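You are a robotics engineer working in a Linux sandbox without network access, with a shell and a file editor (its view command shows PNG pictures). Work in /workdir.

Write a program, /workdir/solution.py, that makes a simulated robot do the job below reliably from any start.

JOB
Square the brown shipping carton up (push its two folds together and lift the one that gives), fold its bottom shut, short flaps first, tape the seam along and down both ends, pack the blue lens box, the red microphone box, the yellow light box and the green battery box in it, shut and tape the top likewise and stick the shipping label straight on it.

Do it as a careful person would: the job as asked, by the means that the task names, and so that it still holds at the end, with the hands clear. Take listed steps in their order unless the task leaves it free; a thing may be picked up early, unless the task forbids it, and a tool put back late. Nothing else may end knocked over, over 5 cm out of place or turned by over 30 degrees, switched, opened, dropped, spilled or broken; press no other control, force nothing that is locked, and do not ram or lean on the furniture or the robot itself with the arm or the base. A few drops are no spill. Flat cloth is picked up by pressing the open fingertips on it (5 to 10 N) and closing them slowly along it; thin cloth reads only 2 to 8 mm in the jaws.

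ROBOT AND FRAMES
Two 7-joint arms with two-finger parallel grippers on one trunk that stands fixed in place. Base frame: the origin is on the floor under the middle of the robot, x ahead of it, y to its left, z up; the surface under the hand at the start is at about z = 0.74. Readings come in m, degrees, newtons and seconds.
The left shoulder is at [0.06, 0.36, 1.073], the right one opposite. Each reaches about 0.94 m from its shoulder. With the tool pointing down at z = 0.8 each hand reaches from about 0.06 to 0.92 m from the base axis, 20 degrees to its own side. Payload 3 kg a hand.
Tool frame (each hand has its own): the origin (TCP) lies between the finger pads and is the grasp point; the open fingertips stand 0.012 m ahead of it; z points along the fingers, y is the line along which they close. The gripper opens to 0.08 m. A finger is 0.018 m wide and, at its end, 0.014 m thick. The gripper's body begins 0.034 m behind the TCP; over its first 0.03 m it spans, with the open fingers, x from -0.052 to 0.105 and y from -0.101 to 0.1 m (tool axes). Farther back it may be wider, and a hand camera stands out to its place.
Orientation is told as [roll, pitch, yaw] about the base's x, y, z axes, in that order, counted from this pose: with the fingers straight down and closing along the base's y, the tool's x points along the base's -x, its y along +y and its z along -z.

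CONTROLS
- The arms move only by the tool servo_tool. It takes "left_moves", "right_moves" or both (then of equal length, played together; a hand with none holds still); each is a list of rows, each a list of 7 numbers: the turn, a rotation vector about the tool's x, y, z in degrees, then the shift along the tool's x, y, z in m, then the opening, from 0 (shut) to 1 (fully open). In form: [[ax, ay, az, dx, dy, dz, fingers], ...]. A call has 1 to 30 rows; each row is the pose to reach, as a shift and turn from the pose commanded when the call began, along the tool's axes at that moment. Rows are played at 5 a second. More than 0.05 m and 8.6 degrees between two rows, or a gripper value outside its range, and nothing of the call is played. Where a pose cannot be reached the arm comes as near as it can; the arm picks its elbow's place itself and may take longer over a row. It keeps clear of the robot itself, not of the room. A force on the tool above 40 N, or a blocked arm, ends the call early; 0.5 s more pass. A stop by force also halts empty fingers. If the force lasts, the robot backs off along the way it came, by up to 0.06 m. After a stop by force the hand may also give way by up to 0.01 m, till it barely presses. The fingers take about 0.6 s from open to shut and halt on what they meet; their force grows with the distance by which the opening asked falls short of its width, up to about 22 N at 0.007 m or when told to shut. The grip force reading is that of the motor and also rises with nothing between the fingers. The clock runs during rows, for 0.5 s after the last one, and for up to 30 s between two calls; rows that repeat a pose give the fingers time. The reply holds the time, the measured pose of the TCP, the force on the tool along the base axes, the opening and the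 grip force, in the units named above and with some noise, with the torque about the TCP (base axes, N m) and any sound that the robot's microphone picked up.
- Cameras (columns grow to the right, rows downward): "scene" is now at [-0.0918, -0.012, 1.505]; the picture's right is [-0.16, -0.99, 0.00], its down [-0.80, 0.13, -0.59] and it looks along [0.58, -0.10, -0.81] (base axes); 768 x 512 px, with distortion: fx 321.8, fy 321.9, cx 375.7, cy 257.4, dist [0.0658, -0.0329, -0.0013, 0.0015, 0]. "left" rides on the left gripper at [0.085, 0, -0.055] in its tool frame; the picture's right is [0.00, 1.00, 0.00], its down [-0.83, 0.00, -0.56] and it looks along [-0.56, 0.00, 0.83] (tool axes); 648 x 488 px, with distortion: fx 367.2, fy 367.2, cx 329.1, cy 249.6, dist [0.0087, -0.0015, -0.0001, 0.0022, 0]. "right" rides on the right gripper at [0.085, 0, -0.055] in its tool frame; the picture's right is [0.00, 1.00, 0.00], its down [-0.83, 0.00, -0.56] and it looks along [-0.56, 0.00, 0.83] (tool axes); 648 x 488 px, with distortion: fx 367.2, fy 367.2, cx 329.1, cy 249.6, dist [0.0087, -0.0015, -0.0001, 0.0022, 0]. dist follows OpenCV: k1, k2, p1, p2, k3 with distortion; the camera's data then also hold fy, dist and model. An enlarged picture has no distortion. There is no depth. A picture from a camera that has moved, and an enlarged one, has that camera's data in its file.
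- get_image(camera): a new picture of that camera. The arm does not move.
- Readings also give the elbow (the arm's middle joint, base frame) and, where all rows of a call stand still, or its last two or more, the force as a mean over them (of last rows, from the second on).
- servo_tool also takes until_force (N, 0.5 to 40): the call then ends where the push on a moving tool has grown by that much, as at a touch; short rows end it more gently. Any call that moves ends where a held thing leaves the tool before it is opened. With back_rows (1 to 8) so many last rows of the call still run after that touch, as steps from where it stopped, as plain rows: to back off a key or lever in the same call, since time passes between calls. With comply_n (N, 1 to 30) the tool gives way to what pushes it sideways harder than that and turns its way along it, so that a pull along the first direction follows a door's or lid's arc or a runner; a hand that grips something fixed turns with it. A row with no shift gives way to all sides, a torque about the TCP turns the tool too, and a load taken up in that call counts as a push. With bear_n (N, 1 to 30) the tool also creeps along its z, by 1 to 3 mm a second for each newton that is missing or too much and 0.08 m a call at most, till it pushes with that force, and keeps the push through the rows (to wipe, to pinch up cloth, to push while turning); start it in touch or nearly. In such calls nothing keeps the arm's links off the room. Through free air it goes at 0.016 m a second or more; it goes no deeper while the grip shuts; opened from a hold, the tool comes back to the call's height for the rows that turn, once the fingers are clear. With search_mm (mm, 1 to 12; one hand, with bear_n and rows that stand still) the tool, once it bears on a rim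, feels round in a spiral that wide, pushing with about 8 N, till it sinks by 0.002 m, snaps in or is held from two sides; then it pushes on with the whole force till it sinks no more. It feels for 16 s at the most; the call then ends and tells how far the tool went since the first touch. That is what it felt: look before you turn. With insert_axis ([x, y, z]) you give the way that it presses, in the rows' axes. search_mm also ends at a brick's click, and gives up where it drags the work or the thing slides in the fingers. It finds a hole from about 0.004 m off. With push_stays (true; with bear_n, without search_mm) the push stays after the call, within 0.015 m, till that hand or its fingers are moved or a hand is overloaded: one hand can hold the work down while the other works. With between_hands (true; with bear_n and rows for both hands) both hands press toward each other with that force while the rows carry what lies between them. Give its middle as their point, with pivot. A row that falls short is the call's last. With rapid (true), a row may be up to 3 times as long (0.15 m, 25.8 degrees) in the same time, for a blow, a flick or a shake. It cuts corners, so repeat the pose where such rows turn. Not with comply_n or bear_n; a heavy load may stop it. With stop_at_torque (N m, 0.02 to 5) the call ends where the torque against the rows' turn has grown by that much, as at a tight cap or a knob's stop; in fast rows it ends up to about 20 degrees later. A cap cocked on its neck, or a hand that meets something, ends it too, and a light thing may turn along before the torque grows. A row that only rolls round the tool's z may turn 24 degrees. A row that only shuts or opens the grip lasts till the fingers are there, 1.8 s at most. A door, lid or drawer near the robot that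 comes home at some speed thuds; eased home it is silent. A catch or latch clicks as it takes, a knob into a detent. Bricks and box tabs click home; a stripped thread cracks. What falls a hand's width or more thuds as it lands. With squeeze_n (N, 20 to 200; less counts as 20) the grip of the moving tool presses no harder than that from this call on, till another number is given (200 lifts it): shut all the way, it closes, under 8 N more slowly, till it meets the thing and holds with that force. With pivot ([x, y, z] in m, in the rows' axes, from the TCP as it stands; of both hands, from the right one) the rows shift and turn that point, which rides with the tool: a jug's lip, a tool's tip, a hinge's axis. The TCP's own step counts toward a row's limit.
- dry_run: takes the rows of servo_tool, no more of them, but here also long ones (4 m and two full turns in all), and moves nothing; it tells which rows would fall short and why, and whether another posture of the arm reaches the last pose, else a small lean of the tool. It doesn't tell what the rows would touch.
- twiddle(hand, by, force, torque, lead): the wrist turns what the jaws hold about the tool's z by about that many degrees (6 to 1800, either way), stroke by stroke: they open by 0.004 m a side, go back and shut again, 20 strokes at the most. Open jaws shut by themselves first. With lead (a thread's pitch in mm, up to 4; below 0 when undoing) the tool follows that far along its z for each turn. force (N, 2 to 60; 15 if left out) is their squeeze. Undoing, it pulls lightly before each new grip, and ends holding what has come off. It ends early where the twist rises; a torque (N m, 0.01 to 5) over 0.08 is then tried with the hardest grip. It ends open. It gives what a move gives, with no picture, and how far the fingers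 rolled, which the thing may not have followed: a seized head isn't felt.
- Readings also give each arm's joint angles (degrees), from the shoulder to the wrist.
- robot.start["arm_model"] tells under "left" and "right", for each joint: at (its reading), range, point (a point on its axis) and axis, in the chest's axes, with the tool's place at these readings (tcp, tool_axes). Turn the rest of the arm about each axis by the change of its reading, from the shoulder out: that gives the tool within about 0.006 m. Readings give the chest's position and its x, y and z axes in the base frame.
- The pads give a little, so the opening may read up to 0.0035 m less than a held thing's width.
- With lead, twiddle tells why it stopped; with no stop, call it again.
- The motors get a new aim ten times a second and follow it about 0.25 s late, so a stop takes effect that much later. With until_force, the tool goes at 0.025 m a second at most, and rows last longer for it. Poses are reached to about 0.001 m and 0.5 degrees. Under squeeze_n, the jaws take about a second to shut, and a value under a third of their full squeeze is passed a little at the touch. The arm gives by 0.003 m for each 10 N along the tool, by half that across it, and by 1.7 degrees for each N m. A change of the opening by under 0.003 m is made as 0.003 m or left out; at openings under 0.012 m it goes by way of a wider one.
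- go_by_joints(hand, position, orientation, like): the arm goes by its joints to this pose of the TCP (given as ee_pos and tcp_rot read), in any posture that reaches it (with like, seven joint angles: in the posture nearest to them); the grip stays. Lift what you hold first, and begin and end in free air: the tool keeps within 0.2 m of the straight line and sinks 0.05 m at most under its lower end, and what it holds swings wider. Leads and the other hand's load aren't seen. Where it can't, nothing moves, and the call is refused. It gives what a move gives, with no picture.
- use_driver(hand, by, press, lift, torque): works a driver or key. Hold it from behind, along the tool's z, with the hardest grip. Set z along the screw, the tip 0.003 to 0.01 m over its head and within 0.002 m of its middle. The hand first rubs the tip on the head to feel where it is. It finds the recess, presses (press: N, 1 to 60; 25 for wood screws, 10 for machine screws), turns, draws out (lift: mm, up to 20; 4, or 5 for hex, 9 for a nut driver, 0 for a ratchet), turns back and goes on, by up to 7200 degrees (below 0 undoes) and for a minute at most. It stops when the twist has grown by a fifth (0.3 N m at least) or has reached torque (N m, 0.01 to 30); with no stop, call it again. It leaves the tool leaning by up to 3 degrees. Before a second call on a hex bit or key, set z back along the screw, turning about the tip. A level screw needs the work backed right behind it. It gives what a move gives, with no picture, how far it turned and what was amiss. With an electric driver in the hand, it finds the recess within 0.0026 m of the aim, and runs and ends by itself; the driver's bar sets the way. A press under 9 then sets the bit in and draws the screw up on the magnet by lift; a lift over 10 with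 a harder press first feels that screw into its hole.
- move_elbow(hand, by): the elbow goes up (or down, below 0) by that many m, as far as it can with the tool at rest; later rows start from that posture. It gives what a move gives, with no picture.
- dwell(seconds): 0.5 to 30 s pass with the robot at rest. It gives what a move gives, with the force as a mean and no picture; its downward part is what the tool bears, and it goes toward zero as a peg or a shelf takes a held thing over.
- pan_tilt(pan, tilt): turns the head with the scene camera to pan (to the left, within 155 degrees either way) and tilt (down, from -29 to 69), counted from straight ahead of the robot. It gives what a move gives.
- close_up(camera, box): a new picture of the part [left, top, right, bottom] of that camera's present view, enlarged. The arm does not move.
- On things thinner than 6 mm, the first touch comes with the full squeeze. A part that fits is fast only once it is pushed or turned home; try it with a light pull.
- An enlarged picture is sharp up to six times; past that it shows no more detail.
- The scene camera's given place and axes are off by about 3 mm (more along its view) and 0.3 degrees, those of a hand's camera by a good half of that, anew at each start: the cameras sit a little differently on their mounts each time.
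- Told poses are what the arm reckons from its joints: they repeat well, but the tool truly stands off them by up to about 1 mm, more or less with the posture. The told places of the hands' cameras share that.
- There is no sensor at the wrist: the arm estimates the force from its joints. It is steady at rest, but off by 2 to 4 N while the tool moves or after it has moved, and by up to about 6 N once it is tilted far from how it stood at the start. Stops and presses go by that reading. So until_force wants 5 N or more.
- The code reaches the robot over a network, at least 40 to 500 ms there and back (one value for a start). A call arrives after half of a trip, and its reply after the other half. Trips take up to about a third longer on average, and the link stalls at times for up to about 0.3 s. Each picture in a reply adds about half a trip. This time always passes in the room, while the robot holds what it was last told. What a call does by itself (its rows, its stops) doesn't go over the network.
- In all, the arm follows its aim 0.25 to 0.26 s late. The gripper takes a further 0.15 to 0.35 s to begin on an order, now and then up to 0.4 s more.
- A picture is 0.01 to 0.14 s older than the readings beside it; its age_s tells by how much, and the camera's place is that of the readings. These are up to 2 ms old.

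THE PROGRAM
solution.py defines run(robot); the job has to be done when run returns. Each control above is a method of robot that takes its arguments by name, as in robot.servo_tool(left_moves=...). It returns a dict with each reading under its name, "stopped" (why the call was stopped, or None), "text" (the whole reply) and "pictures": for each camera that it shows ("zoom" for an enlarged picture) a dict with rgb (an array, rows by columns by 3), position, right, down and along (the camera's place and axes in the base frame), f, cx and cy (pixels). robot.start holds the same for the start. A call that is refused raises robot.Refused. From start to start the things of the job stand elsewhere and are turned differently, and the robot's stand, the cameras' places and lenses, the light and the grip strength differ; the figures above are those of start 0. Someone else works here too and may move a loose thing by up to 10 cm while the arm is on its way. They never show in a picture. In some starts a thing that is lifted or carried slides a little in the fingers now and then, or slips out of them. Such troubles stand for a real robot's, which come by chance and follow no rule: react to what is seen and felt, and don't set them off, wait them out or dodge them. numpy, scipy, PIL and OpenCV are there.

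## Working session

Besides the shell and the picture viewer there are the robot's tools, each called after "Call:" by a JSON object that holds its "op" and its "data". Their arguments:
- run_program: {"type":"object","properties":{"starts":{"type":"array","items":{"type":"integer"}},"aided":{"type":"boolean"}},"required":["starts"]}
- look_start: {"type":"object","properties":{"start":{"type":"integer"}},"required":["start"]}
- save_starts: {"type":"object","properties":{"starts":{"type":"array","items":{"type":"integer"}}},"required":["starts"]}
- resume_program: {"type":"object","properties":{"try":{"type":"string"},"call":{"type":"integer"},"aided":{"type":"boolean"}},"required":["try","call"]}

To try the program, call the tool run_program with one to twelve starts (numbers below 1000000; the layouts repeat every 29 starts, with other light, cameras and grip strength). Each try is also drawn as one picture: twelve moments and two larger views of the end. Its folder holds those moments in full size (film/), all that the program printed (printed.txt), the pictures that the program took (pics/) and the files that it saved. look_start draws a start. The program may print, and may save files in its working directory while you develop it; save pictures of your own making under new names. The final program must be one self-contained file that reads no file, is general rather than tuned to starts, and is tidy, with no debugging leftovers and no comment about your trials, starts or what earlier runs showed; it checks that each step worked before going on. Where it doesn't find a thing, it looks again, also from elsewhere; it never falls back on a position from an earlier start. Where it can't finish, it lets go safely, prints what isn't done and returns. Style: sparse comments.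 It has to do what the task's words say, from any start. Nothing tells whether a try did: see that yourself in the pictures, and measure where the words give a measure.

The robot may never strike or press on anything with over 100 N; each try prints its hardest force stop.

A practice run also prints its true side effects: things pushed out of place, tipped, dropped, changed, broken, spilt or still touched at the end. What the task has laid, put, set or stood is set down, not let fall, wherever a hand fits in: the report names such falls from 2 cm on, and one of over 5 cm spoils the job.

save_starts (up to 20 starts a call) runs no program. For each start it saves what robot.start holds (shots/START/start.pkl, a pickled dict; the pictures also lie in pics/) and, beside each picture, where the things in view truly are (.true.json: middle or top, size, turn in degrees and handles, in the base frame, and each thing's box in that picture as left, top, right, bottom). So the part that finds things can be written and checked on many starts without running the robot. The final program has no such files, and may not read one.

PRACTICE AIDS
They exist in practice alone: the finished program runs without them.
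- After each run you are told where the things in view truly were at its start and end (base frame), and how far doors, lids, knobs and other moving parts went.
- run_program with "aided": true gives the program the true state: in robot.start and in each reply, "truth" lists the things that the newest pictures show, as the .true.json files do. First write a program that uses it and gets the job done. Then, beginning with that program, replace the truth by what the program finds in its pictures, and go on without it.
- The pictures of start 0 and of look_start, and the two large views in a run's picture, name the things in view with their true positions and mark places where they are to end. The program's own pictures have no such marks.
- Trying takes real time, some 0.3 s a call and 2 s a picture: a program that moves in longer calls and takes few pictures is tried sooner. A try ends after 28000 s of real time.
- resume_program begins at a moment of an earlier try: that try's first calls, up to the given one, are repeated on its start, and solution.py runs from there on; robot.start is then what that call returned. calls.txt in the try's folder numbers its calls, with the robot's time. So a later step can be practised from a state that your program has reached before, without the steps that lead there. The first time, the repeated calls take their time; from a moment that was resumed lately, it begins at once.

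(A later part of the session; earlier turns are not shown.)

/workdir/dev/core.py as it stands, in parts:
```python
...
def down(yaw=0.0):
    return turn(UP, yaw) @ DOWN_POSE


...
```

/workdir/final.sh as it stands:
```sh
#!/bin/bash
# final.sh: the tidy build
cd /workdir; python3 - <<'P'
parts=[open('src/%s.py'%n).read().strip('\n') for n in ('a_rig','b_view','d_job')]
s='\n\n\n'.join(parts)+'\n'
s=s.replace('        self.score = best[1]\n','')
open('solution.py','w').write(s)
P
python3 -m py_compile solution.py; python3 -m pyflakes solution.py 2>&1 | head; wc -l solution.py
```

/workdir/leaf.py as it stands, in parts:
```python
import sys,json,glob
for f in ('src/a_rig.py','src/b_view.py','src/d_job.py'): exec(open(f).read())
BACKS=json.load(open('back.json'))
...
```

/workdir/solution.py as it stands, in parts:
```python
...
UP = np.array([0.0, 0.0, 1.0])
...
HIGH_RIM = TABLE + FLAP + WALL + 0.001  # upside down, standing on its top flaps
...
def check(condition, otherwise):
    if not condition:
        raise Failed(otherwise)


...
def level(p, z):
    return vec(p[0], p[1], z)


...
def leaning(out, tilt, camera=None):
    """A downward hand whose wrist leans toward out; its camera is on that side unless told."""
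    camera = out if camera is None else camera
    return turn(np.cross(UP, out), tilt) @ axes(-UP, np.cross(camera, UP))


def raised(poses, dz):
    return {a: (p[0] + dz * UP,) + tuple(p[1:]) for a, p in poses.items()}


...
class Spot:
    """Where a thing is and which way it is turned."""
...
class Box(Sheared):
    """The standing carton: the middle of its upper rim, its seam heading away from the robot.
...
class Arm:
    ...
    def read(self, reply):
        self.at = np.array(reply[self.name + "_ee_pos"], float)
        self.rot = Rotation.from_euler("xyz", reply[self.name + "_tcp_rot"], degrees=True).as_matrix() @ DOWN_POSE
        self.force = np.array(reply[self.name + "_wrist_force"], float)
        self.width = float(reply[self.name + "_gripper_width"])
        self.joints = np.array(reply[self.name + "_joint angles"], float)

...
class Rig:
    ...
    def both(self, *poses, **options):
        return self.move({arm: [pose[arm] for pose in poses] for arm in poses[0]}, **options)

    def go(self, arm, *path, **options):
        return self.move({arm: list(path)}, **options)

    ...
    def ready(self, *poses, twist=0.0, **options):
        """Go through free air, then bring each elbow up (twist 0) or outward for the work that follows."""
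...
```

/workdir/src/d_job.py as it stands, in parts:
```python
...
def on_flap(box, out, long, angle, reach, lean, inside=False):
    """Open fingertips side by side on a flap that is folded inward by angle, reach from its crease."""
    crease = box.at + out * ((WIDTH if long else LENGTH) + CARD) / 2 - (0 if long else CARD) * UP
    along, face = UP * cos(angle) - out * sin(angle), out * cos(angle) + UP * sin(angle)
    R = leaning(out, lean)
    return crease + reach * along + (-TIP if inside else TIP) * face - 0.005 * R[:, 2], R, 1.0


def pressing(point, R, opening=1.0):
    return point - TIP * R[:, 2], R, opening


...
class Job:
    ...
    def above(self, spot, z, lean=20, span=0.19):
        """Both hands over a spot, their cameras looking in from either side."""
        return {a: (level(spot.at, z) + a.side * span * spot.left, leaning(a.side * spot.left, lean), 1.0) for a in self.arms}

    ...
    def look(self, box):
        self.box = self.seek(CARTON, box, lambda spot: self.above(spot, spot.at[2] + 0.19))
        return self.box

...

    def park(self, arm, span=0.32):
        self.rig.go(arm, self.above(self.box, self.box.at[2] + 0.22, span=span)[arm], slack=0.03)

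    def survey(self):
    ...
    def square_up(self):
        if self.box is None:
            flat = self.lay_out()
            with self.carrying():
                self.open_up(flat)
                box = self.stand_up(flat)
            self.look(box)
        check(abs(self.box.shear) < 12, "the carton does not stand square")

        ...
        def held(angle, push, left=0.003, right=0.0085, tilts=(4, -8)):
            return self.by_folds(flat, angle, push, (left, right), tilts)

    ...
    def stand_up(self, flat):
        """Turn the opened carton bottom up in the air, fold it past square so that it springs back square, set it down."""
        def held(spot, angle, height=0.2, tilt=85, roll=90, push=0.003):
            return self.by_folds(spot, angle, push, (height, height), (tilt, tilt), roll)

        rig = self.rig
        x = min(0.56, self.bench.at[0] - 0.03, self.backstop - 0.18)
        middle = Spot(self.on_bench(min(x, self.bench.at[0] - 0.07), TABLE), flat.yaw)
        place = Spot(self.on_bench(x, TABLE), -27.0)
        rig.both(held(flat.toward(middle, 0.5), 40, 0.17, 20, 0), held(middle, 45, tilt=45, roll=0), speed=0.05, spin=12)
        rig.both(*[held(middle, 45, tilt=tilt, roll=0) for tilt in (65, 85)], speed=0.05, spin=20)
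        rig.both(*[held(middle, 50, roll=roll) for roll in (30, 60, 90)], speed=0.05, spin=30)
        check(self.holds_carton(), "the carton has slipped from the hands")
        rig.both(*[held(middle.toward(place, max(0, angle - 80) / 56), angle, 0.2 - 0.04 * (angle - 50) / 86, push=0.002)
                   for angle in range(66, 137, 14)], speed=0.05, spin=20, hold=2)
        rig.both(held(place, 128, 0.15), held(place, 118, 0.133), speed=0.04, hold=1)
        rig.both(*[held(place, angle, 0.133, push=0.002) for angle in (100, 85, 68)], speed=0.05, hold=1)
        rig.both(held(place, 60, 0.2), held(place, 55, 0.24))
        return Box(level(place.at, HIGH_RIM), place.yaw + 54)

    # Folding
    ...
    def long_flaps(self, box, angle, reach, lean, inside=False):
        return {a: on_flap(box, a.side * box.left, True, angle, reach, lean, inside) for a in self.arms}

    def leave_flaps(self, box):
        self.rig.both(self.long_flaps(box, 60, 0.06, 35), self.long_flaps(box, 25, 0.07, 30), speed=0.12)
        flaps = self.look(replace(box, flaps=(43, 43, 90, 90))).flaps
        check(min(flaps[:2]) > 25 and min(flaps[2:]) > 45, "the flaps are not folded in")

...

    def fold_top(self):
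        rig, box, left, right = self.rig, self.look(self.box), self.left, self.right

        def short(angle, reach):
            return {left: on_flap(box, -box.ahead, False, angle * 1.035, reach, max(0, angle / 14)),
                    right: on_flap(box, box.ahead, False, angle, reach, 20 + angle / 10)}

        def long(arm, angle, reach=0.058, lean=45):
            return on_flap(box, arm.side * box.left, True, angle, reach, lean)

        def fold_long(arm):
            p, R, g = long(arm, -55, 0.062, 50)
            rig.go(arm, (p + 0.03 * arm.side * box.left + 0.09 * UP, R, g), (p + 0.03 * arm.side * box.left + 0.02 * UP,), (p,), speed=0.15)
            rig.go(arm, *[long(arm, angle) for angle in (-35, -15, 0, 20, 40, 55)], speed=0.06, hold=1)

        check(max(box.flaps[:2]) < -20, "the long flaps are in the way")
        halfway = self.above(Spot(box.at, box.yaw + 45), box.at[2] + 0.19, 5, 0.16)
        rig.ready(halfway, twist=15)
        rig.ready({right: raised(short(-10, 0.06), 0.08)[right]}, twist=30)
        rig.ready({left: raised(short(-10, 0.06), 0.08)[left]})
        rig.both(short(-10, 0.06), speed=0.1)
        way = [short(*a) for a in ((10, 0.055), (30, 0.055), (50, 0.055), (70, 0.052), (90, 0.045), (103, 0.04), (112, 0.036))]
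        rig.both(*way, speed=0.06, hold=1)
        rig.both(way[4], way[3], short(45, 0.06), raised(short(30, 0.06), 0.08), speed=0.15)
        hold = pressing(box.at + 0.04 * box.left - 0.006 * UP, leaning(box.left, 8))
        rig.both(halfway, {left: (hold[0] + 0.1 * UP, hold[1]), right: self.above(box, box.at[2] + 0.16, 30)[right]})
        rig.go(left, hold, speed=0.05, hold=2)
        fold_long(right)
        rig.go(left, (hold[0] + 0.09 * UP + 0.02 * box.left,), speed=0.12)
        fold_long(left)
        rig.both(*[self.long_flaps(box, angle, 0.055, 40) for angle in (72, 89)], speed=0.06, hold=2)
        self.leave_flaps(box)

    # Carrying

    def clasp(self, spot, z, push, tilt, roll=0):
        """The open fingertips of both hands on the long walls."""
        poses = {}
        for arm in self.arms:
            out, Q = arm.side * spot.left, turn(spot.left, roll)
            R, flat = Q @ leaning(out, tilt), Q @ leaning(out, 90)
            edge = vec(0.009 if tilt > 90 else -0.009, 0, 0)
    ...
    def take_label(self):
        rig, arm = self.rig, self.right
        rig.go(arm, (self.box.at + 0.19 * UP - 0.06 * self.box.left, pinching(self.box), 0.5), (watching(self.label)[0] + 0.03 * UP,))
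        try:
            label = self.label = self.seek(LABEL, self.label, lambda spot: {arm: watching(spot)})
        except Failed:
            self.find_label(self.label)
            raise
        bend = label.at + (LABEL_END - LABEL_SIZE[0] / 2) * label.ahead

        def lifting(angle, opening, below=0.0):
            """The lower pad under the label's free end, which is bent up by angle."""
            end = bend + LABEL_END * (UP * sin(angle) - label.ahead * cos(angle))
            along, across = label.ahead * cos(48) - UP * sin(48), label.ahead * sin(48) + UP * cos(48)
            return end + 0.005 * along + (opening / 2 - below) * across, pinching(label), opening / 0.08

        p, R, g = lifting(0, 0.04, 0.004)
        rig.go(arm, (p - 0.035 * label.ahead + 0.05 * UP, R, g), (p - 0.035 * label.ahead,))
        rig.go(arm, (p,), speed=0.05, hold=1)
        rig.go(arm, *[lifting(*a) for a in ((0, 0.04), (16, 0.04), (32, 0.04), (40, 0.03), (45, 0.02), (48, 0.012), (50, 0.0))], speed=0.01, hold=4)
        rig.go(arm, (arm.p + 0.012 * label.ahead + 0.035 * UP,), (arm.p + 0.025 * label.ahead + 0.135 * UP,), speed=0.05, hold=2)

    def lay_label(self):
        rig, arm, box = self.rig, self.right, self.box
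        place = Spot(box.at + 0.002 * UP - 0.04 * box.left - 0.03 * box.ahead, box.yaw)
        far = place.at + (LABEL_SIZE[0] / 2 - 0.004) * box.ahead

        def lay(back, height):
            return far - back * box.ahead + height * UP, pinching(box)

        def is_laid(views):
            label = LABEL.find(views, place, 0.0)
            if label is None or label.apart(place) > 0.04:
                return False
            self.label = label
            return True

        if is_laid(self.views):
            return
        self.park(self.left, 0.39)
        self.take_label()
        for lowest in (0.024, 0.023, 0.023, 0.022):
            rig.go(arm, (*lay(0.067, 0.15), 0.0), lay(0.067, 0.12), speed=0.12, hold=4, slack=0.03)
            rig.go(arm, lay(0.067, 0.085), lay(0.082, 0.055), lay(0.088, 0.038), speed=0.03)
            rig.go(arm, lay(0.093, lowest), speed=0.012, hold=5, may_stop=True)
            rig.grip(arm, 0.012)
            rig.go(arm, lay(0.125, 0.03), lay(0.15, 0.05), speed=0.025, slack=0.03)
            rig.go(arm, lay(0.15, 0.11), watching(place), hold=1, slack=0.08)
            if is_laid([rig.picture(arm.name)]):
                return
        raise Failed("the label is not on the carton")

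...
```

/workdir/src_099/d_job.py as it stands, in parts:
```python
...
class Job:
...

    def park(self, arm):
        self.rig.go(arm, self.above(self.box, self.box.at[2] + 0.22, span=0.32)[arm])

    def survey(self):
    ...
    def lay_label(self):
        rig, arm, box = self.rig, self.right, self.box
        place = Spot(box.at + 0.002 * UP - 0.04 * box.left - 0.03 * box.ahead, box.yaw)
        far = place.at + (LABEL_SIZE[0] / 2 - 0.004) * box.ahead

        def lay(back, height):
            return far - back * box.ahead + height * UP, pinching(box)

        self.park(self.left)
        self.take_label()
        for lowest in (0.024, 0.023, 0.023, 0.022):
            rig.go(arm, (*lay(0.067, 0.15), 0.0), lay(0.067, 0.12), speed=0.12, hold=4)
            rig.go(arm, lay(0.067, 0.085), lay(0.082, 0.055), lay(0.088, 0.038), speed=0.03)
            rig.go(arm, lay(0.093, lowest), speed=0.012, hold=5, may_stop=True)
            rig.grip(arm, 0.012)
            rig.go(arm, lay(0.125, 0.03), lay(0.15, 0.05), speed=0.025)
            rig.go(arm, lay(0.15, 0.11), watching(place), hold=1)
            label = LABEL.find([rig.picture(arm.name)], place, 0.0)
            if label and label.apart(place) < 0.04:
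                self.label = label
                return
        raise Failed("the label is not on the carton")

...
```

```bash
cd /workdir; python3 - <<'EOF'
p='src/d_job.py'; s=open(p).read()
def sub(a,b,n=1):
    global s
    assert s.count(a)==n,(a,s.count(a)); s=s.replace(a,b)
sub('''    def park(self, arm, span=0.32):
        self.rig.go(arm, self.above(self.box, self.box.at[2] + 0.22, span=span)[arm], slack=0.03)
''','''    def park(self, arm):
        self.rig.go(arm, self.above(self.box, self.box.at[2] + 0.22, span=0.32)[arm], slack=0.03)
''')
sub("self.park(self.left, 0.39)","self.park(self.left)",2)
sub("0.135 * UP,), speed=0.05, hold=2)","0.135 * UP,), speed=0.05, hold=2, slack=0.03)")
sub('''                box = self.stand_up(flat)
            self.look(box)
''','''                self.stand_up(flat)
            self.look(self.box)
''')
sub('''        rig.both(*[held(place, angle, 0.133, push=0.002) for angle in (100, 85, 68)], speed=0.05, hold=1)
        rig.both(held(place, 60, 0.2), held(place, 55, 0.24))
        return Box(level(place.at, HIGH_RIM), place.yaw + 54)
''','''        rig.both(*[held(place, angle, 0.133, push=0.002) for angle in (100, 85, 68)], speed=0.05, hold=1)
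        self.box = Box(level(place.at, HIGH_RIM), place.yaw + 54)
        rig.both(held(place, 60, 0.2), held(place, 55, 0.24), slack=0.03)
''')
old=s[s.index("    def fold_top(self):"):s.index("    # Carrying")]
new='''    def fold_top(self):
        box = self.look(self.box)
        if max(box.flaps[:2]) < -20:
            self.fold_top_short_flaps()
            self.fold_top_long_flap(self.right)
            self.rig.go(self.left, (self.left.p + 0.09 * UP + 0.02 * box.left,), speed=0.12)
        else:
            check(box.flaps[1] > 25 and min(box.flaps[2:]) > 45, "the long flaps are in the way")
        if box.flaps[0] < 25:
            self.fold_top_long_flap(self.left)
        self.rig.both(*[self.long_flaps(box, angle, 0.055, 40) for angle in (72, 89)], speed=0.06, hold=2)
        self.leave_flaps(box)

    def fold_top_short_flaps(self):
        """The goods leave no room to crease them, so the left hand ends holding both down."""
        rig, box, left, right = self.rig, self.box, self.left, self.right

        def short(angle, reach):
            return {left: on_flap(box, -box.ahead, False, angle * 1.035, reach, max(0, angle / 14)),
                    right: on_flap(box, box.ahead, False, angle, reach, 20 + angle / 10)}

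        halfway = self.above(Spot(box.at, box.yaw + 45), box.at[2] + 0.19, 5, 0.16)
        rig.ready(halfway, twist=15)
        rig.ready({right: raised(short(-10, 0.06), 0.08)[right]}, twist=30)
        rig.ready({left: raised(short(-10, 0.06), 0.08)[left]})
        rig.both(short(-10, 0.06), speed=0.1)
        way = [short(*a) for a in ((10, 0.055), (30, 0.055), (50, 0.055), (70, 0.052), (90, 0.045), (103, 0.04), (112, 0.036))]
        rig.both(*way, speed=0.06, hold=1)
        rig.both(way[4], way[3], short(45, 0.06), raised(short(30, 0.06), 0.08), speed=0.15)
        hold = pressing(box.at + 0.04 * box.left - 0.006 * UP, leaning(box.left, 8))
        rig.both(halfway, {left: (hold[0] + 0.1 * UP, hold[1]), right: self.above(box, box.at[2] + 0.16, 30)[right]})
        rig.go(left, hold, speed=0.05, hold=2)

    def fold_top_long_flap(self, arm):
        rig, box, out = self.rig, self.box, arm.side * self.box.left
        p, R, g = on_flap(box, out, True, -55, 0.062, 50)
        rig.go(arm, (p + 0.03 * out + 0.09 * UP, R, g), (p + 0.03 * out + 0.02 * UP,), (p,), speed=0.15)
        rig.go(arm, *[on_flap(box, out, True, angle, 0.058, 45) for angle in (-35, -15, 0, 20, 40, 55)], speed=0.06, hold=1)

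'''
s=s.replace(old,new)
open(p,'w').write(s)
EOF
./final.sh; python3 -m pyflakes solution.py 2>/dev/null; wc -l solution.py; cp solution.py final_102.py
```

```text
python3.13: No module named pyflakes
1292 solution.py
1292 solution.py
```

Call:
{"op": "run_program", "data": {"starts": [366,348,349,350,351,352,353,354,355,356,357,358]}}

```text
start 366: the program ran to its end; ended at 640 s after 337 calls; force stops 0; side effects: none; picture: runs/102_start366/film.png
truly, at the start (base frame, m): brown shipping carton middle [0.448, 0.054, 0.742], turned -86.0 degrees; blue lens box middle [0.524, 0.366, 0.766], turned -87.0 degrees; brown shipping carton inside top [0.404, 0.051, 0.823], turned -86.0 degrees; red microphone box middle [0.497, 0.279, 0.76], turned -3.0 degrees; yellow light box middle [0.391, 0.37, 0.759], turned 2.0 degrees; green battery box middle [0.373, 0.28, 0.758], turned -6.0 degrees; shipping label middle [0.504, -0.418, 0.825], turned -91.0 degrees; brown shipping carton back top flap middle [0.551, -0.099, 0.751], turned to 0.0 degrees (shut 90.0, open 0.0); shallow goods tray middle [0.446, 0.325, 0.747], turned -91.0 degrees; brown shipping carton back wall middle [0.46, -0.106, 0.751], turned to 178.0 degrees (shut 90.0, open 0.0); red tape gun middle [0.446, -0.292, 0.779], turned -1.0 degrees; brown shipping carton front top flap middle [0.539, 0.06, 0.742], turned to 0.0 degrees (shut 90.0, open 0.0); brown shipping carton back bottom flap middle [0.369, -0.112, 0.751], turned to 0.0 degrees (shut 90.0, open 0.0); brown shipping carton left top flap middle [0.533, 0.09, 0.748], turned to 0.0 degrees (shut 90.0, open 0.0); carton leaflet middle [0.781, 0.048, 0.873], turned -108.0 degrees; brown shipping carton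 left wall middle [0.446, 0.084, 0.748], turned to 2.0 degrees (shut 90.0, open 0.0)
truly, at the end (base frame, m): brown shipping carton middle [0.423, 0.171, 0.792], turned 0.0 degrees; blue lens box middle [0.351, 0.101, 0.769], turned 178.0 degrees; brown shipping carton inside top [0.423, 0.089, 0.748], turned 0.0 degrees; red microphone box middle [0.429, 0.089, 0.759], turned -89.0 degrees; yellow light box middle [0.427, 0.121, 0.79], turned -89.0 degrees; green battery box middle [0.426, 0.051, 0.789], turned 1.0 degrees; shipping label middle [0.398, 0.049, 0.845], turned -90.0 degrees; brown shipping carton front top flap middle [0.423, 0.13, 0.843], turned to 90.2 degrees (shut 90.0, open 0.0); brown shipping carton back top flap middle [0.426, 0.048, 0.843], turned to 90.1 degrees (shut 90.0, open 0.0); brown shipping carton back wall middle [0.426, 0.008, 0.792], turned to 91.2 degrees (shut 90.0, open 0.0); brown shipping carton right top flap middle [0.496, 0.088, 0.839], turned to 89.9 degrees (shut 90.0, open 0.0); brown shipping carton left top flap middle [0.353, 0.09, 0.839], turned to 89.9 degrees (shut 90.0, open 0.0); shallow goods tray middle [0.446, 0.325, 0.747], turned -91.0 degrees; red tape gun middle [0.449, -0.292, 0.779], turned -1.0 degrees; brown shipping carton right wall middle [0.536, 0.089, 0.792], turned to 88.8 degrees (shut 90.0, open 0.0); brown shipping carton left wall middle [0.313, 0.09, 0.792], turned to 88.8 degrees (shut 90.0, open 0.0)
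truly, parts that move: brown shipping carton back top flap turns from 90 (shut) to 0 (open) degrees: 0 at the start, -83.4 to 90.3 on the way, 90.1 at the end; brown shipping carton back wall turns from 90 (shut) to 0 (open) degrees: 178 at the start, 45 to 178 on the way, 91.2 at the end; brown shipping carton front top flap turns from 90 (shut) to 0 (open) degrees: 0 at the start, -84 to 90.3 on the way, 90.2 at the end; brown shipping carton back bottom flap turns from 90 (shut) to 0 (open) degrees: 0 at the start, 0 to 90.3 on the way, 90 at the end; brown shipping carton left top flap turns from 90 (shut) to 0 (open) degrees: 0 at the start, 0 to 113.4 on the way, 89.9 at the end; brown shipping carton left wall turns from 90 (shut) to 0 (open) degrees: 2 at the start, 2 to 135 on the way, 88.8 at the end; brown shipping carton right top flap turns from 90 (shut) to 0 (open) degrees: -0 at the start, -0 to 112 on the way, 89.9 at the end; brown shipping carton right bottom flap turns from 90 (shut) to 0 (open) degrees: -0 at the start, -0 to 172 on the way, 89.9 at the end
The carton is packed, taped and labelled.

start 348: the program ran to its end; ended at 674 s after 339 calls; force stops 0; side effects: none; picture: runs/102_start348/film.png
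truly, at the start (base frame, m): brown shipping carton middle [0.461, 0.018, 0.742], turned -109.0 degrees; blue lens box middle [0.522, 0.321, 0.766], turned -88.0 degrees; brown shipping carton inside top [0.419, 0.032, 0.824], turned -109.0 degrees; red microphone box middle [0.493, 0.233, 0.76], turned -4.0 degrees; yellow light box middle [0.389, 0.326, 0.759], turned 1.0 degrees; green battery box middle [0.37, 0.237, 0.758], turned -7.0 degrees; shipping label middle [0.492, -0.463, 0.825], turned -92.0 degrees; brown shipping carton back top flap middle [0.497, -0.163, 0.752], turned to -0.2 degrees (shut 90.0, open 0.0); brown shipping carton back wall middle [0.41, -0.133, 0.751], turned to 178.0 degrees (shut 90.0, open 0.0); red tape gun middle [0.435, -0.337, 0.779], turned -2.0 degrees; brown shipping carton front top flap middle [0.548, -0.011, 0.742], turned to 0.0 degrees (shut 90.0, open 0.0); shallow goods tray middle [0.443, 0.281, 0.747], turned -92.0 degrees; brown shipping carton left top flap middle [0.554, 0.019, 0.749], turned to 0.0 degrees (shut 90.0, open 0.0); brown shipping carton back bottom flap middle [0.324, -0.104, 0.751], turned to 0.0 degrees (shut 90.0, open 0.0); brown shipping carton left wall middle [0.471, 0.047, 0.748], turned to 2.0 degrees (shut 90.0, open 0.0); packing tool board middle [0.434, -0.399, 0.745], turned -92.0 degrees
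truly, at the end (base frame, m): brown shipping carton middle [0.489, 0.138, 0.792], turned 0.0 degrees; red microphone box middle [0.495, 0.054, 0.759], turned -89.0 degrees; yellow light box middle [0.493, 0.087, 0.79], turned -89.0 degrees; green battery box middle [0.492, 0.017, 0.789], turned 1.0 degrees; shipping label middle [0.464, 0.017, 0.845], turned -90.0 degrees; brown shipping carton back top flap middle [0.491, 0.015, 0.843], turned to 90.1 degrees (shut 90.0, open 0.0); brown shipping carton front top flap middle [0.488, 0.097, 0.843], turned to 90.2 degrees (shut 90.0, open 0.0); brown shipping carton back wall middle [0.491, -0.026, 0.792], turned to 91.2 degrees (shut 90.0, open 0.0); brown shipping carton right top flap middle [0.561, 0.055, 0.839], turned to 89.9 degrees (shut 90.0, open 0.0); brown shipping carton left top flap middle [0.419, 0.057, 0.839], turned to 89.9 degrees (shut 90.0, open 0.0); shallow goods tray middle [0.443, 0.281, 0.747], turned -92.0 degrees; brown shipping carton right wall middle [0.602, 0.055, 0.792], turned to 88.8 degrees (shut 90.0, open 0.0); red tape gun middle [0.44, -0.336, 0.779], turned -2.0 degrees; brown shipping carton back bottom flap middle [0.491, 0.015, 0.742], turned to 90.0 degrees (shut 90.0, open 0.0); brown shipping carton front bottom flap middle [0.488, 0.097, 0.742], turned to 90.0 degrees (shut 90.0, open 0.0); brown shipping carton left wall middle [0.378, 0.057, 0.792], turned to 88.8 degrees (shut 90.0, open 0.0)
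truly, parts that move: brown shipping carton back top flap turns from 90 (shut) to 0 (open) degrees: -0.2 at the start, -83.6 to 90.3 on the way, 90.1 at the end; brown shipping carton back wall turns from 90 (shut) to 0 (open) degrees: 178 at the start, 45 to 178 on the way, 91.2 at the end; brown shipping carton front top flap turns from 90 (shut) to 0 (open) degrees: 0 at the start, -83.8 to 90.3 on the way, 90.2 at the end; brown shipping carton left top flap turns from 90 (shut) to 0 (open) degrees: 0 at the start, 0 to 111.4 on the way, 89.9 at the end; brown shipping carton back bottom flap turns from 90 (shut) to 0 (open) degrees: 0 at the start, 0 to 90.4 on the way, 90 at the end; brown shipping carton left wall turns from 90 (shut) to 0 (open) degrees: 2 at the start, 2 to 135 on the way, 88.8 at the end; brown shipping carton right wall turns from 90 (shut) to 0 (open) degrees: 2 at the start, 2 to 135 on the way, 88.8 at the end; brown shipping carton left bottom flap turns from 90 (shut) to 0 (open) degrees: 0 at the start, 0 to 172 on the way, 89.7 at the end
The carton is packed, taped and labelled.

start 349: the program ran to its end; ended at 748 s after 331 calls; force stops 0; side effects: none; picture: runs/102_start349/film.png
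truly, at the start (base frame, m): brown shipping carton middle [0.439, 0.19, 0.742], turned -83.0 degrees; blue lens box middle [0.508, 0.487, 0.766], turned -86.0 degrees; brown shipping carton inside top [0.394, 0.185, 0.823], turned -83.0 degrees; red microphone box middle [0.482, 0.399, 0.76], turned -2.0 degrees; yellow light box middle [0.375, 0.489, 0.759], turned 3.0 degrees; green battery box middle [0.358, 0.399, 0.758], turned -5.0 degrees; shipping label middle [0.5, -0.297, 0.825], turned -90.0 degrees; brown shipping carton back top flap middle [0.549, 0.042, 0.751], turned to 0.0 degrees (shut 90.0, open 0.0); carton leaflet middle [0.784, 0.087, 0.873], turned -70.0 degrees; brown shipping carton front top flap middle [0.529, 0.201, 0.742], turned to 0.0 degrees (shut 90.0, open 0.0); brown shipping carton back wall middle [0.458, 0.031, 0.751], turned to 178.0 degrees (shut 90.0, open 0.0); brown shipping carton left top flap middle [0.522, 0.231, 0.748], turned to 0.0 degrees (shut 90.0, open 0.0); shallow goods tray middle [0.43, 0.445, 0.747], turned -90.0 degrees; brown shipping carton left wall middle [0.435, 0.22, 0.748], turned to 2.0 degrees (shut 90.0, open 0.0); brown shipping carton back bottom flap middle [0.367, 0.02, 0.751], turned to 0.0 degrees (shut 90.0, open 0.0); brown shipping carton front bottom flap middle [0.348, 0.179, 0.742], turned to 0.0 degrees (shut 90.0, open 0.0)
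truly, at the end (base frame, m): brown shipping carton middle [0.463, 0.155, 0.792], turned 0.0 degrees; blue lens box middle [0.393, 0.086, 0.769], turned 178.0 degrees; brown shipping carton inside top [0.463, 0.073, 0.748], turned 0.0 degrees; red microphone box middle [0.471, 0.072, 0.759], turned -89.0 degrees; yellow light box middle [0.469, 0.103, 0.79], turned -90.0 degrees; green battery box middle [0.467, 0.034, 0.789], turned 1.0 degrees; shipping label middle [0.438, 0.034, 0.845], turned -91.0 degrees; brown shipping carton back top flap middle [0.467, 0.032, 0.843], turned to 90.1 degrees (shut 90.0, open 0.0); brown shipping carton front top flap middle [0.463, 0.114, 0.843], turned to 90.2 degrees (shut 90.0, open 0.0); red tape gun middle [0.442, -0.173, 0.779], turned 0.0 degrees; brown shipping carton back wall middle [0.466, -0.009, 0.792], turned to 91.3 degrees (shut 90.0, open 0.0); brown shipping carton right top flap middle [0.536, 0.072, 0.839], turned to 89.9 degrees (shut 90.0, open 0.0); brown shipping carton left top flap middle [0.394, 0.074, 0.839], turned to 89.9 degrees (shut 90.0, open 0.0); label feeder middle [0.526, -0.297, 0.787], turned -90.0 degrees; packing tool board middle [0.44, -0.235, 0.745], turned -90.0 degrees; brown shipping carton right wall middle [0.577, 0.073, 0.792], turned to 88.7 degrees (shut 90.0, open 0.0)
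truly, parts that move: brown shipping carton back top flap turns from 90 (shut) to 0 (open) degrees: 0 at the start, -83.9 to 90.3 on the way, 90.1 at the end; brown shipping carton front top flap turns from 90 (shut) to 0 (open) degrees: 0 at the start, -83.5 to 90.3 on the way, 90.2 at the end; brown shipping carton back wall turns from 90 (shut) to 0 (open) degrees: 178 at the start, 45 to 178 on the way, 91.3 at the end; brown shipping carton left top flap turns from 90 (shut) to 0 (open) degrees: 0 at the start, 0 to 111.9 on the way, 89.9 at the end; brown shipping carton left wall turns from 90 (shut) to 0 (open) degrees: 2 at the start, 2 to 135 on the way, 88.7 at the end; brown shipping carton back bottom flap turns from 90 (shut) to 0 (open) degrees: 0 at the start, 0 to 90.4 on the way, 90 at the end; brown shipping carton front bottom flap turns from 90 (shut) to 0 (open) degrees: 0 at the start, 0 to 90.4 on the way, 90 at the end; brown shipping carton right bottom flap turns from 90 (shut) to 0 (open) degrees: -0 at the start, -0 to 172 on the way, 89.9 at the end
The carton is packed, taped and labelled.

start 350: the program ran to its end; ended at 736 s after 325 calls; force stops 0; side effects: none; picture: runs/102_start350/film.png
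truly, at the start (base frame, m): brown shipping carton middle [0.672, 0.062, 0.742], turned -88.0 degrees; blue lens box middle [0.708, 0.387, 0.766], turned -86.0 degrees; brown shipping carton inside top [0.627, 0.061, 0.823], turned -88.0 degrees; red microphone box middle [0.682, 0.299, 0.76], turned -2.0 degrees; yellow light box middle [0.575, 0.389, 0.759], turned 3.0 degrees; green battery box middle [0.558, 0.299, 0.758], turned -5.0 degrees; shipping label middle [0.7, -0.397, 0.825], turned -90.0 degrees; brown shipping carton back bottom flap middle [0.585, -0.1, 0.751], turned to 0.0 degrees (shut 90.0, open 0.0); brown shipping carton right bottom flap middle [0.589, -0.13, 0.745], turned to -0.0 degrees (shut 90.0, open 0.0); red tape gun middle [0.64, -0.272, 0.779], turned 0.0 degrees; brown shipping carton back wall middle [0.676, -0.098, 0.751], turned to 178.0 degrees (shut 90.0, open 0.0); shallow goods tray middle [0.63, 0.345, 0.747], turned -90.0 degrees; packing tool board middle [0.64, -0.335, 0.745], turned -90.0 degrees; brown shipping carton front bottom flap middle [0.58, 0.06, 0.742], turned to 0.0 degrees (shut 90.0, open 0.0); brown shipping carton back top flap middle [0.767, -0.095, 0.751], turned to 0.0 degrees (shut 90.0, open 0.0); brown shipping carton left bottom flap middle [0.584, 0.09, 0.748], turned to 0.0 degrees (shut 90.0, open 0.0)
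truly, at the end (base frame, m): brown shipping carton middle [0.549, 0.12, 0.792], turned 0.0 degrees; blue lens box middle [0.478, 0.051, 0.769], turned -3.0 degrees; brown shipping carton inside top [0.548, 0.038, 0.748], turned 0.0 degrees; red microphone box middle [0.555, 0.036, 0.759], turned -90.0 degrees; yellow light box middle [0.553, 0.068, 0.79], turned -90.0 degrees; green battery box middle [0.551, 0.0, 0.789], turned 0.0 degrees; shipping label middle [0.522, -0.002, 0.845], turned -90.0 degrees; brown shipping carton back top flap middle [0.551, -0.003, 0.843], turned to 90.1 degrees (shut 90.0, open 0.0); brown shipping carton front top flap middle [0.548, 0.079, 0.843], turned to 90.2 degrees (shut 90.0, open 0.0); brown shipping carton back wall middle [0.55, -0.044, 0.792], turned to 91.2 degrees (shut 90.0, open 0.0); brown shipping carton right top flap middle [0.621, 0.037, 0.839], turned to 89.9 degrees (shut 90.0, open 0.0); brown shipping carton left top flap middle [0.478, 0.039, 0.839], turned to 89.9 degrees (shut 90.0, open 0.0); red tape gun middle [0.643, -0.272, 0.779], turned 0.0 degrees; shallow goods tray middle [0.63, 0.345, 0.747], turned -90.0 degrees; brown shipping carton right wall middle [0.661, 0.037, 0.792], turned to 88.8 degrees (shut 90.0, open 0.0); brown shipping carton back bottom flap middle [0.551, -0.003, 0.742], turned to 90.0 degrees (shut 90.0, open 0.0)
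truly, parts that move: brown shipping carton back bottom flap turns from 90 (shut) to 0 (open) degrees: 0 at the start, 0 to 90.4 on the way, 90 at the end; brown shipping carton right bottom flap turns from 90 (shut) to 0 (open) degrees: -0 at the start, -0 to 172 on the way, 89.7 at the end; brown shipping carton back wall turns from 90 (shut) to 0 (open) degrees: 178 at the start, 45 to 178 on the way, 91.2 at the end; brown shipping carton front bottom flap turns from 90 (shut) to 0 (open) degrees: 0 at the start, 0 to 90.4 on the way, 90 at the end; brown shipping carton back top flap turns from 90 (shut) to 0 (open) degrees: 0 at the start, -82.6 to 90.3 on the way, 90.1 at the end; brown shipping carton left bottom flap turns from 90 (shut) to 0 (open) degrees: 0 at the start, 0 to 172 on the way, 89.7 at the end; brown shipping carton right top flap turns from 90 (shut) to 0 (open) degrees: -0 at the start, -0 to 111.1 on the way, 89.9 at the end; brown shipping carton left wall turns from 90 (shut) to 0 (open) degrees: 2 at the start, 2 to 135 on the way, 88.8 at the end
The carton is packed, taped and labelled.

start 351: the program ran to its end; ended at 707 s after 324 calls; force stops 0; side effects: none; picture: runs/102_start351/film.png
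truly, at the start (base frame, m): brown shipping carton middle [0.591, 0.013, 0.742], turned -89.0 degrees; blue lens box middle [0.676, 0.331, 0.766], turned -86.0 degrees; brown shipping carton inside top [0.547, 0.012, 0.823], turned -89.0 degrees; red microphone box middle [0.649, 0.243, 0.76], turned -2.0 degrees; yellow light box middle [0.543, 0.334, 0.759], turned 3.0 degrees; green battery box middle [0.525, 0.244, 0.758], turned -5.0 degrees; shipping label middle [0.662, -0.453, 0.825], turned -90.0 degrees; brown shipping carton back wall middle [0.593, -0.147, 0.751], turned to 178.0 degrees (shut 90.0, open 0.0); brown shipping carton back top flap middle [0.684, -0.146, 0.751], turned to 0.0 degrees (shut 90.0, open 0.0); shallow goods tray middle [0.597, 0.29, 0.747], turned -90.0 degrees; brown shipping carton back bottom flap middle [0.502, -0.148, 0.751], turned to 0.0 degrees (shut 90.0, open 0.0); brown shipping carton left wall middle [0.591, 0.043, 0.748], turned to 2.0 degrees (shut 90.0, open 0.0); brown shipping carton front top flap middle [0.683, 0.013, 0.742], turned to 0.0 degrees (shut 90.0, open 0.0); red tape gun middle [0.602, -0.328, 0.779], turned 0.0 degrees; brown shipping carton left top flap middle [0.678, 0.044, 0.748], turned to 0.0 degrees (shut 90.0, open 0.0); brown shipping carton front bottom flap middle [0.5, 0.012, 0.742], turned to 0.0 degrees (shut 90.0, open 0.0)
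truly, at the end (base frame, m): brown shipping carton middle [0.547, 0.121, 0.792], turned 0.0 degrees; blue lens box middle [0.476, 0.053, 0.769], turned 177.0 degrees; brown shipping carton inside top [0.547, 0.039, 0.748], turned 0.0 degrees; red microphone box middle [0.554, 0.038, 0.759], turned -90.0 degrees; yellow light box middle [0.552, 0.07, 0.79], turned -90.0 degrees; green battery box middle [0.55, 0.001, 0.789], turned 0.0 degrees; shipping label middle [0.523, 0.0, 0.845], turned -90.0 degrees; brown shipping carton back top flap middle [0.549, -0.002, 0.843], turned to 90.1 degrees (shut 90.0, open 0.0); brown shipping carton front top flap middle [0.547, 0.08, 0.843], turned to 90.2 degrees (shut 90.0, open 0.0); brown shipping carton back wall middle [0.549, -0.043, 0.792], turned to 91.1 degrees (shut 90.0, open 0.0); brown shipping carton right top flap middle [0.619, 0.038, 0.839], turned to 89.9 degrees (shut 90.0, open 0.0); brown shipping carton left top flap middle [0.477, 0.04, 0.839], turned to 89.9 degrees (shut 90.0, open 0.0); shallow goods tray middle [0.597, 0.29, 0.747], turned -90.0 degrees; red tape gun middle [0.607, -0.328, 0.779], turned -1.0 degrees; brown shipping carton right wall middle [0.66, 0.038, 0.792], turned to 88.9 degrees (shut 90.0, open 0.0); brown shipping carton back bottom flap middle [0.549, -0.002, 0.742], turned to 90.0 degrees (shut 90.0, open 0.0)
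truly, parts that move: brown shipping carton back wall turns from 90 (shut) to 0 (open) degrees: 178 at the start, 45 to 178 on the way, 91.1 at the end; brown shipping carton back top flap turns from 90 (shut) to 0 (open) degrees: 0 at the start, -83.4 to 90.3 on the way, 90.1 at the end; brown shipping carton back bottom flap turns from 90 (shut) to 0 (open) degrees: 0 at the start, 0 to 90.4 on the way, 90 at the end; brown shipping carton left wall turns from 90 (shut) to 0 (open) degrees: 2 at the start, 2 to 135 on the way, 88.9 at the end; brown shipping carton front top flap turns from 90 (shut) to 0 (open) degrees: 0 at the start, -84 to 90.3 on the way, 90.2 at the end; brown shipping carton left top flap turns from 90 (shut) to 0 (open) degrees: 0 at the start, 0 to 112.2 on the way, 89.9 at the end; brown shipping carton front bottom flap turns from 90 (shut) to 0 (open) degrees: 0 at the start, 0 to 90.4 on the way, 90 at the end; brown shipping carton right wall turns from 90 (shut) to 0 (open) degrees: 2 at the start, 2 to 135 on the way, 88.9 at the end
The carton is packed, taped and labelled.

start 352: the program ran to its end; ended at 631 s after 328 calls; force stops 0; side effects: none; picture: runs/102_start352/film.png
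truly, at the start (base frame, m): brown shipping carton middle [0.462, 0.079, 0.742], turned -87.0 degrees; blue lens box middle [0.517, 0.377, 0.766], turned -86.0 degrees; brown shipping carton inside top [0.417, 0.077, 0.823], turned -87.0 degrees; red microphone box middle [0.49, 0.289, 0.76], turned -2.0 degrees; yellow light box middle [0.384, 0.38, 0.759], turned 3.0 degrees; green battery box middle [0.366, 0.29, 0.758], turned -5.0 degrees; shipping label middle [0.504, -0.407, 0.825], turned -90.0 degrees; shallow goods tray middle [0.438, 0.336, 0.747], turned -90.0 degrees; brown shipping carton back bottom flap middle [0.378, -0.085, 0.751], turned to 0.0 degrees (shut 90.0, open 0.0); brown shipping carton back wall middle [0.47, -0.08, 0.751], turned to 178.0 degrees (shut 90.0, open 0.0); brown shipping carton front bottom flap middle [0.371, 0.075, 0.742], turned to 0.0 degrees (shut 90.0, open 0.0); brown shipping carton left bottom flap middle [0.373, 0.105, 0.748], turned to 0.0 degrees (shut 90.0, open 0.0); brown shipping carton back top flap middle [0.561, -0.076, 0.751], turned to 0.0 degrees (shut 90.0, open 0.0); brown shipping carton left wall middle [0.46, 0.109, 0.748], turned to 2.0 degrees (shut 90.0, open 0.0); brown shipping carton front top flap middle [0.553, 0.084, 0.742], turned to 0.0 degrees (shut 90.0, open 0.0); brown shipping carton left top flap middle [0.548, 0.114, 0.748], turned to 0.0 degrees (shut 90.0, open 0.0)
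truly, at the end (base frame, m): brown shipping carton middle [0.469, 0.153, 0.792], turned 0.0 degrees; blue lens box middle [0.399, 0.085, 0.769], turned 177.0 degrees; brown shipping carton inside top [0.469, 0.072, 0.748], turned 0.0 degrees; red microphone box middle [0.476, 0.07, 0.759], turned -90.0 degrees; yellow light box middle [0.474, 0.102, 0.79], turned -90.0 degrees; green battery box middle [0.473, 0.032, 0.789], turned 0.0 degrees; shipping label middle [0.443, 0.035, 0.845], turned -91.0 degrees; brown shipping carton back top flap middle [0.472, 0.03, 0.843], turned to 90.1 degrees (shut 90.0, open 0.0); brown shipping carton front top flap middle [0.469, 0.113, 0.843], turned to 90.2 degrees (shut 90.0, open 0.0); brown shipping carton back wall middle [0.471, -0.01, 0.792], turned to 91.2 degrees (shut 90.0, open 0.0); brown shipping carton right top flap middle [0.541, 0.07, 0.839], turned to 89.9 degrees (shut 90.0, open 0.0); brown shipping carton left top flap middle [0.399, 0.073, 0.839], turned to 89.9 degrees (shut 90.0, open 0.0); shallow goods tray middle [0.438, 0.336, 0.747], turned -90.0 degrees; red tape gun middle [0.448, -0.283, 0.779], turned 0.0 degrees; brown shipping carton right wall middle [0.582, 0.071, 0.792], turned to 88.8 degrees (shut 90.0, open 0.0); brown shipping carton left wall middle [0.358, 0.072, 0.792], turned to 88.8 degrees (shut 90.0, open 0.0)
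truly, parts that move: brown shipping carton back bottom flap turns from 90 (shut) to 0 (open) degrees: 0 at the start, 0 to 90.3 on the way, 90 at the end; brown shipping carton back wall turns from 90 (shut) to 0 (open) degrees: 178 at the start, 45 to 178 on the way, 91.2 at the end; brown shipping carton front bottom flap turns from 90 (shut) to 0 (open) degrees: 0 at the start, 0 to 90.4 on the way, 90 at the end; brown shipping carton left bottom flap turns from 90 (shut) to 0 (open) degrees: 0 at the start, 0 to 172 on the way, 89.7 at the end; brown shipping carton back top flap turns from 90 (shut) to 0 (open) degrees: 0 at the start, -83 to 90.3 on the way, 90.1 at the end; brown shipping carton left wall turns from 90 (shut) to 0 (open) degrees: 2 at the start, 2 to 135 on the way, 88.8 at the end; brown shipping carton front top flap turns from 90 (shut) to 0 (open) degrees: 0 at the start, -83.4 to 90.3 on the way, 90.2 at the end; brown shipping carton left top flap turns from 90 (shut) to 0 (open) degrees: 0 at the start, 0 to 111.1 on the way, 89.9 at the end
The carton is packed, taped and labelled.

start 353: the program ran to its end; ended at 680 s after 333 calls; force stops 0; side effects: none; picture: runs/102_start353/film.png
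truly, at the start (base frame, m): brown shipping carton middle [0.648, 0.053, 0.742], turned -108.0 degrees; blue lens box middle [0.758, 0.337, 0.766], turned -86.0 degrees; brown shipping carton inside top [0.606, 0.066, 0.823], turned -108.0 degrees; red microphone box middle [0.732, 0.249, 0.76], turned -2.0 degrees; yellow light box middle [0.625, 0.339, 0.759], turned 3.0 degrees; green battery box middle [0.608, 0.249, 0.758], turned -5.0 degrees; shipping label middle [0.75, -0.447, 0.825], turned -90.0 degrees; brown shipping carton back wall middle [0.6, -0.1, 0.751], turned to 178.0 degrees (shut 90.0, open 0.0); brown shipping carton back top flap middle [0.687, -0.128, 0.751], turned to 0.0 degrees (shut 90.0, open 0.0); brown shipping carton back bottom flap middle [0.513, -0.072, 0.751], turned to 0.0 degrees (shut 90.0, open 0.0); brown shipping carton right bottom flap middle [0.507, -0.102, 0.745], turned to -0.0 degrees (shut 90.0, open 0.0); shallow goods tray middle [0.68, 0.295, 0.747], turned -90.0 degrees; red tape gun middle [0.69, -0.323, 0.779], turned 0.0 degrees; brown shipping carton front top flap middle [0.735, 0.025, 0.742], turned to 0.0 degrees (shut 90.0, open 0.0); brown shipping carton left bottom flap middle [0.574, 0.108, 0.748], turned to 0.0 degrees (shut 90.0, open 0.0); brown shipping carton left wall middle [0.658, 0.081, 0.748], turned to 2.0 degrees (shut 90.0, open 0.0)
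truly, at the end (base frame, m): brown shipping carton middle [0.549, 0.121, 0.792], turned -1.0 degrees; blue lens box middle [0.475, 0.053, 0.769], turned -5.0 degrees; brown shipping carton inside top [0.548, 0.039, 0.748], turned -1.0 degrees; red microphone box middle [0.552, 0.039, 0.759], turned 92.0 degrees; yellow light box middle [0.549, 0.069, 0.79], turned -89.0 degrees; green battery box middle [0.548, 0.001, 0.789], turned 2.0 degrees; shipping label middle [0.522, 0.0, 0.845], turned -91.0 degrees; brown shipping carton back top flap middle [0.551, -0.002, 0.843], turned to 90.1 degrees (shut 90.0, open 0.0); brown shipping carton front top flap middle [0.549, 0.08, 0.843], turned to 90.2 degrees (shut 90.0, open 0.0); brown shipping carton back wall middle [0.551, -0.043, 0.792], turned to 91.2 degrees (shut 90.0, open 0.0); brown shipping carton right top flap middle [0.621, 0.038, 0.839], turned to 89.9 degrees (shut 90.0, open 0.0); brown shipping carton left top flap middle [0.479, 0.041, 0.839], turned to 89.9 degrees (shut 90.0, open 0.0); shallow goods tray middle [0.68, 0.295, 0.747], turned -90.0 degrees; brown shipping carton right wall middle [0.662, 0.038, 0.792], turned to 88.8 degrees (shut 90.0, open 0.0); brown shipping carton left wall middle [0.438, 0.04, 0.792], turned to 88.8 degrees (shut 90.0, open 0.0); brown shipping carton back bottom flap middle [0.551, -0.002, 0.742], turned to 90.0 degrees (shut 90.0, open 0.0)
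truly, parts that move: brown shipping carton back wall turns from 90 (shut) to 0 (open) degrees: 178 at the start, 45 to 178 on the way, 91.2 at the end; brown shipping carton back top flap turns from 90 (shut) to 0 (open) degrees: 0 at the start, -83.2 to 90.3 on the way, 90.1 at the end; brown shipping carton back bottom flap turns from 90 (shut) to 0 (open) degrees: 0 at the start, 0 to 90.4 on the way, 90 at the end; brown shipping carton right bottom flap turns from 90 (shut) to 0 (open) degrees: -0 at the start, -0 to 172 on the way, 89.7 at the end; brown shipping carton front top flap turns from 90 (shut) to 0 (open) degrees: 0 at the start, -82.9 to 90.3 on the way, 90.2 at the end; brown shipping carton left bottom flap turns from 90 (shut) to 0 (open) degrees: 0 at the start, 0 to 172 on the way, 89.7 at the end; brown shipping carton left wall turns from 90 (shut) to 0 (open) degrees: 2 at the start, 2 to 135 on the way, 88.8 at the end; brown shipping carton right top flap turns from 90 (shut) to 0 (open) degrees: -0 at the start, -0 to 111.2 on the way, 89.9 at the end
The carton is packed, taped and labelled.

start 354: the program ran to its end; ended at 667 s after 323 calls; force stops 0; side effects: none; picture: runs/102_start354/film.png
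truly, at the start (base frame, m): brown shipping carton middle [0.408, -0.006, 0.742], turned -92.0 degrees; blue lens box middle [0.547, 0.285, 0.766], turned -89.0 degrees; brown shipping carton inside top [0.364, -0.004, 0.823], turned -92.0 degrees; red microphone box middle [0.517, 0.198, 0.76], turned -5.0 degrees; yellow light box middle [0.414, 0.293, 0.759], turned 0.0 degrees; green battery box middle [0.393, 0.204, 0.758], turned -8.0 degrees; shipping label middle [0.5, -0.498, 0.825], turned -93.0 degrees; brown shipping carton back top flap middle [0.494, -0.169, 0.751], turned to 0.0 degrees (shut 90.0, open 0.0); brown shipping carton front top flap middle [0.5, -0.009, 0.742], turned to 0.0 degrees (shut 90.0, open 0.0); shallow goods tray middle [0.467, 0.247, 0.747], turned -93.0 degrees; brown shipping carton back wall middle [0.402, -0.165, 0.751], turned to 178.0 degrees (shut 90.0, open 0.0); brown shipping carton left top flap middle [0.497, 0.021, 0.748], turned to 0.0 degrees (shut 90.0, open 0.0); brown shipping carton left wall middle [0.409, 0.024, 0.748], turned to 2.0 degrees (shut 90.0, open 0.0); brown shipping carton back bottom flap middle [0.311, -0.162, 0.751], turned to 0.0 degrees (shut 90.0, open 0.0); red tape gun middle [0.446, -0.371, 0.779], turned -3.0 degrees; brown shipping carton front bottom flap middle [0.317, -0.002, 0.742], turned to 0.0 degrees (shut 90.0, open 0.0)
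truly, at the end (base frame, m): brown shipping carton middle [0.508, 0.101, 0.792], turned -2.0 degrees; blue lens box middle [0.436, 0.032, 0.769], turned 175.0 degrees; brown shipping carton inside top [0.506, 0.019, 0.748], turned -2.0 degrees; red microphone box middle [0.513, 0.017, 0.759], turned -91.0 degrees; yellow light box middle [0.513, 0.05, 0.79], turned -91.0 degrees; green battery box middle [0.509, -0.02, 0.789], turned -1.0 degrees; shipping label middle [0.479, -0.021, 0.845], turned -91.0 degrees; brown shipping carton back top flap middle [0.508, -0.022, 0.843], turned to 90.1 degrees (shut 90.0, open 0.0); brown shipping carton front top flap middle [0.507, 0.06, 0.843], turned to 90.1 degrees (shut 90.0, open 0.0); brown shipping carton back wall middle [0.506, -0.063, 0.792], turned to 91.2 degrees (shut 90.0, open 0.0); brown shipping carton right top flap middle [0.578, 0.016, 0.839], turned to 89.8 degrees (shut 90.0, open 0.0); brown shipping carton left top flap middle [0.436, 0.022, 0.839], turned to 89.8 degrees (shut 90.0, open 0.0); shallow goods tray middle [0.467, 0.247, 0.747], turned -93.0 degrees; brown shipping carton right wall middle [0.619, 0.015, 0.792], turned to 88.8 degrees (shut 90.0, open 0.0); red tape gun middle [0.45, -0.374, 0.779], turned -3.0 degrees; brown shipping carton left wall middle [0.395, 0.022, 0.792], turned to 88.8 degrees (shut 90.0, open 0.0)
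truly, parts that move: brown shipping carton back top flap turns from 90 (shut) to 0 (open) degrees: 0 at the start, -83.7 to 90.3 on the way, 90.1 at the end; brown shipping carton front top flap turns from 90 (shut) to 0 (open) degrees: 0 at the start, -83.3 to 90.3 on the way, 90.1 at the end; brown shipping carton back wall turns from 90 (shut) to 0 (open) degrees: 178 at the start, 45 to 178 on the way, 91.2 at the end; brown shipping carton left top flap turns from 90 (shut) to 0 (open) degrees: 0 at the start, 0 to 111.9 on the way, 89.8 at the end; brown shipping carton left wall turns from 90 (shut) to 0 (open) degrees: 2 at the start, 2 to 135 on the way, 88.8 at the end; brown shipping carton back bottom flap turns from 90 (shut) to 0 (open) degrees: 0 at the start, 0 to 90.4 on the way, 90 at the end; brown shipping carton front bottom flap turns from 90 (shut) to 0 (open) degrees: 0 at the start, 0 to 90.4 on the way, 90 at the end; brown shipping carton right top flap turns from 90 (shut) to 0 (open) degrees: -0 at the start, -0 to 112.3 on the way, 89.8 at the end
The carton is packed, taped and labelled.

start 355: the program ran to its end; ended at 644 s after 328 calls; force stops 0; side effects: none; picture: runs/102_start355/film.png
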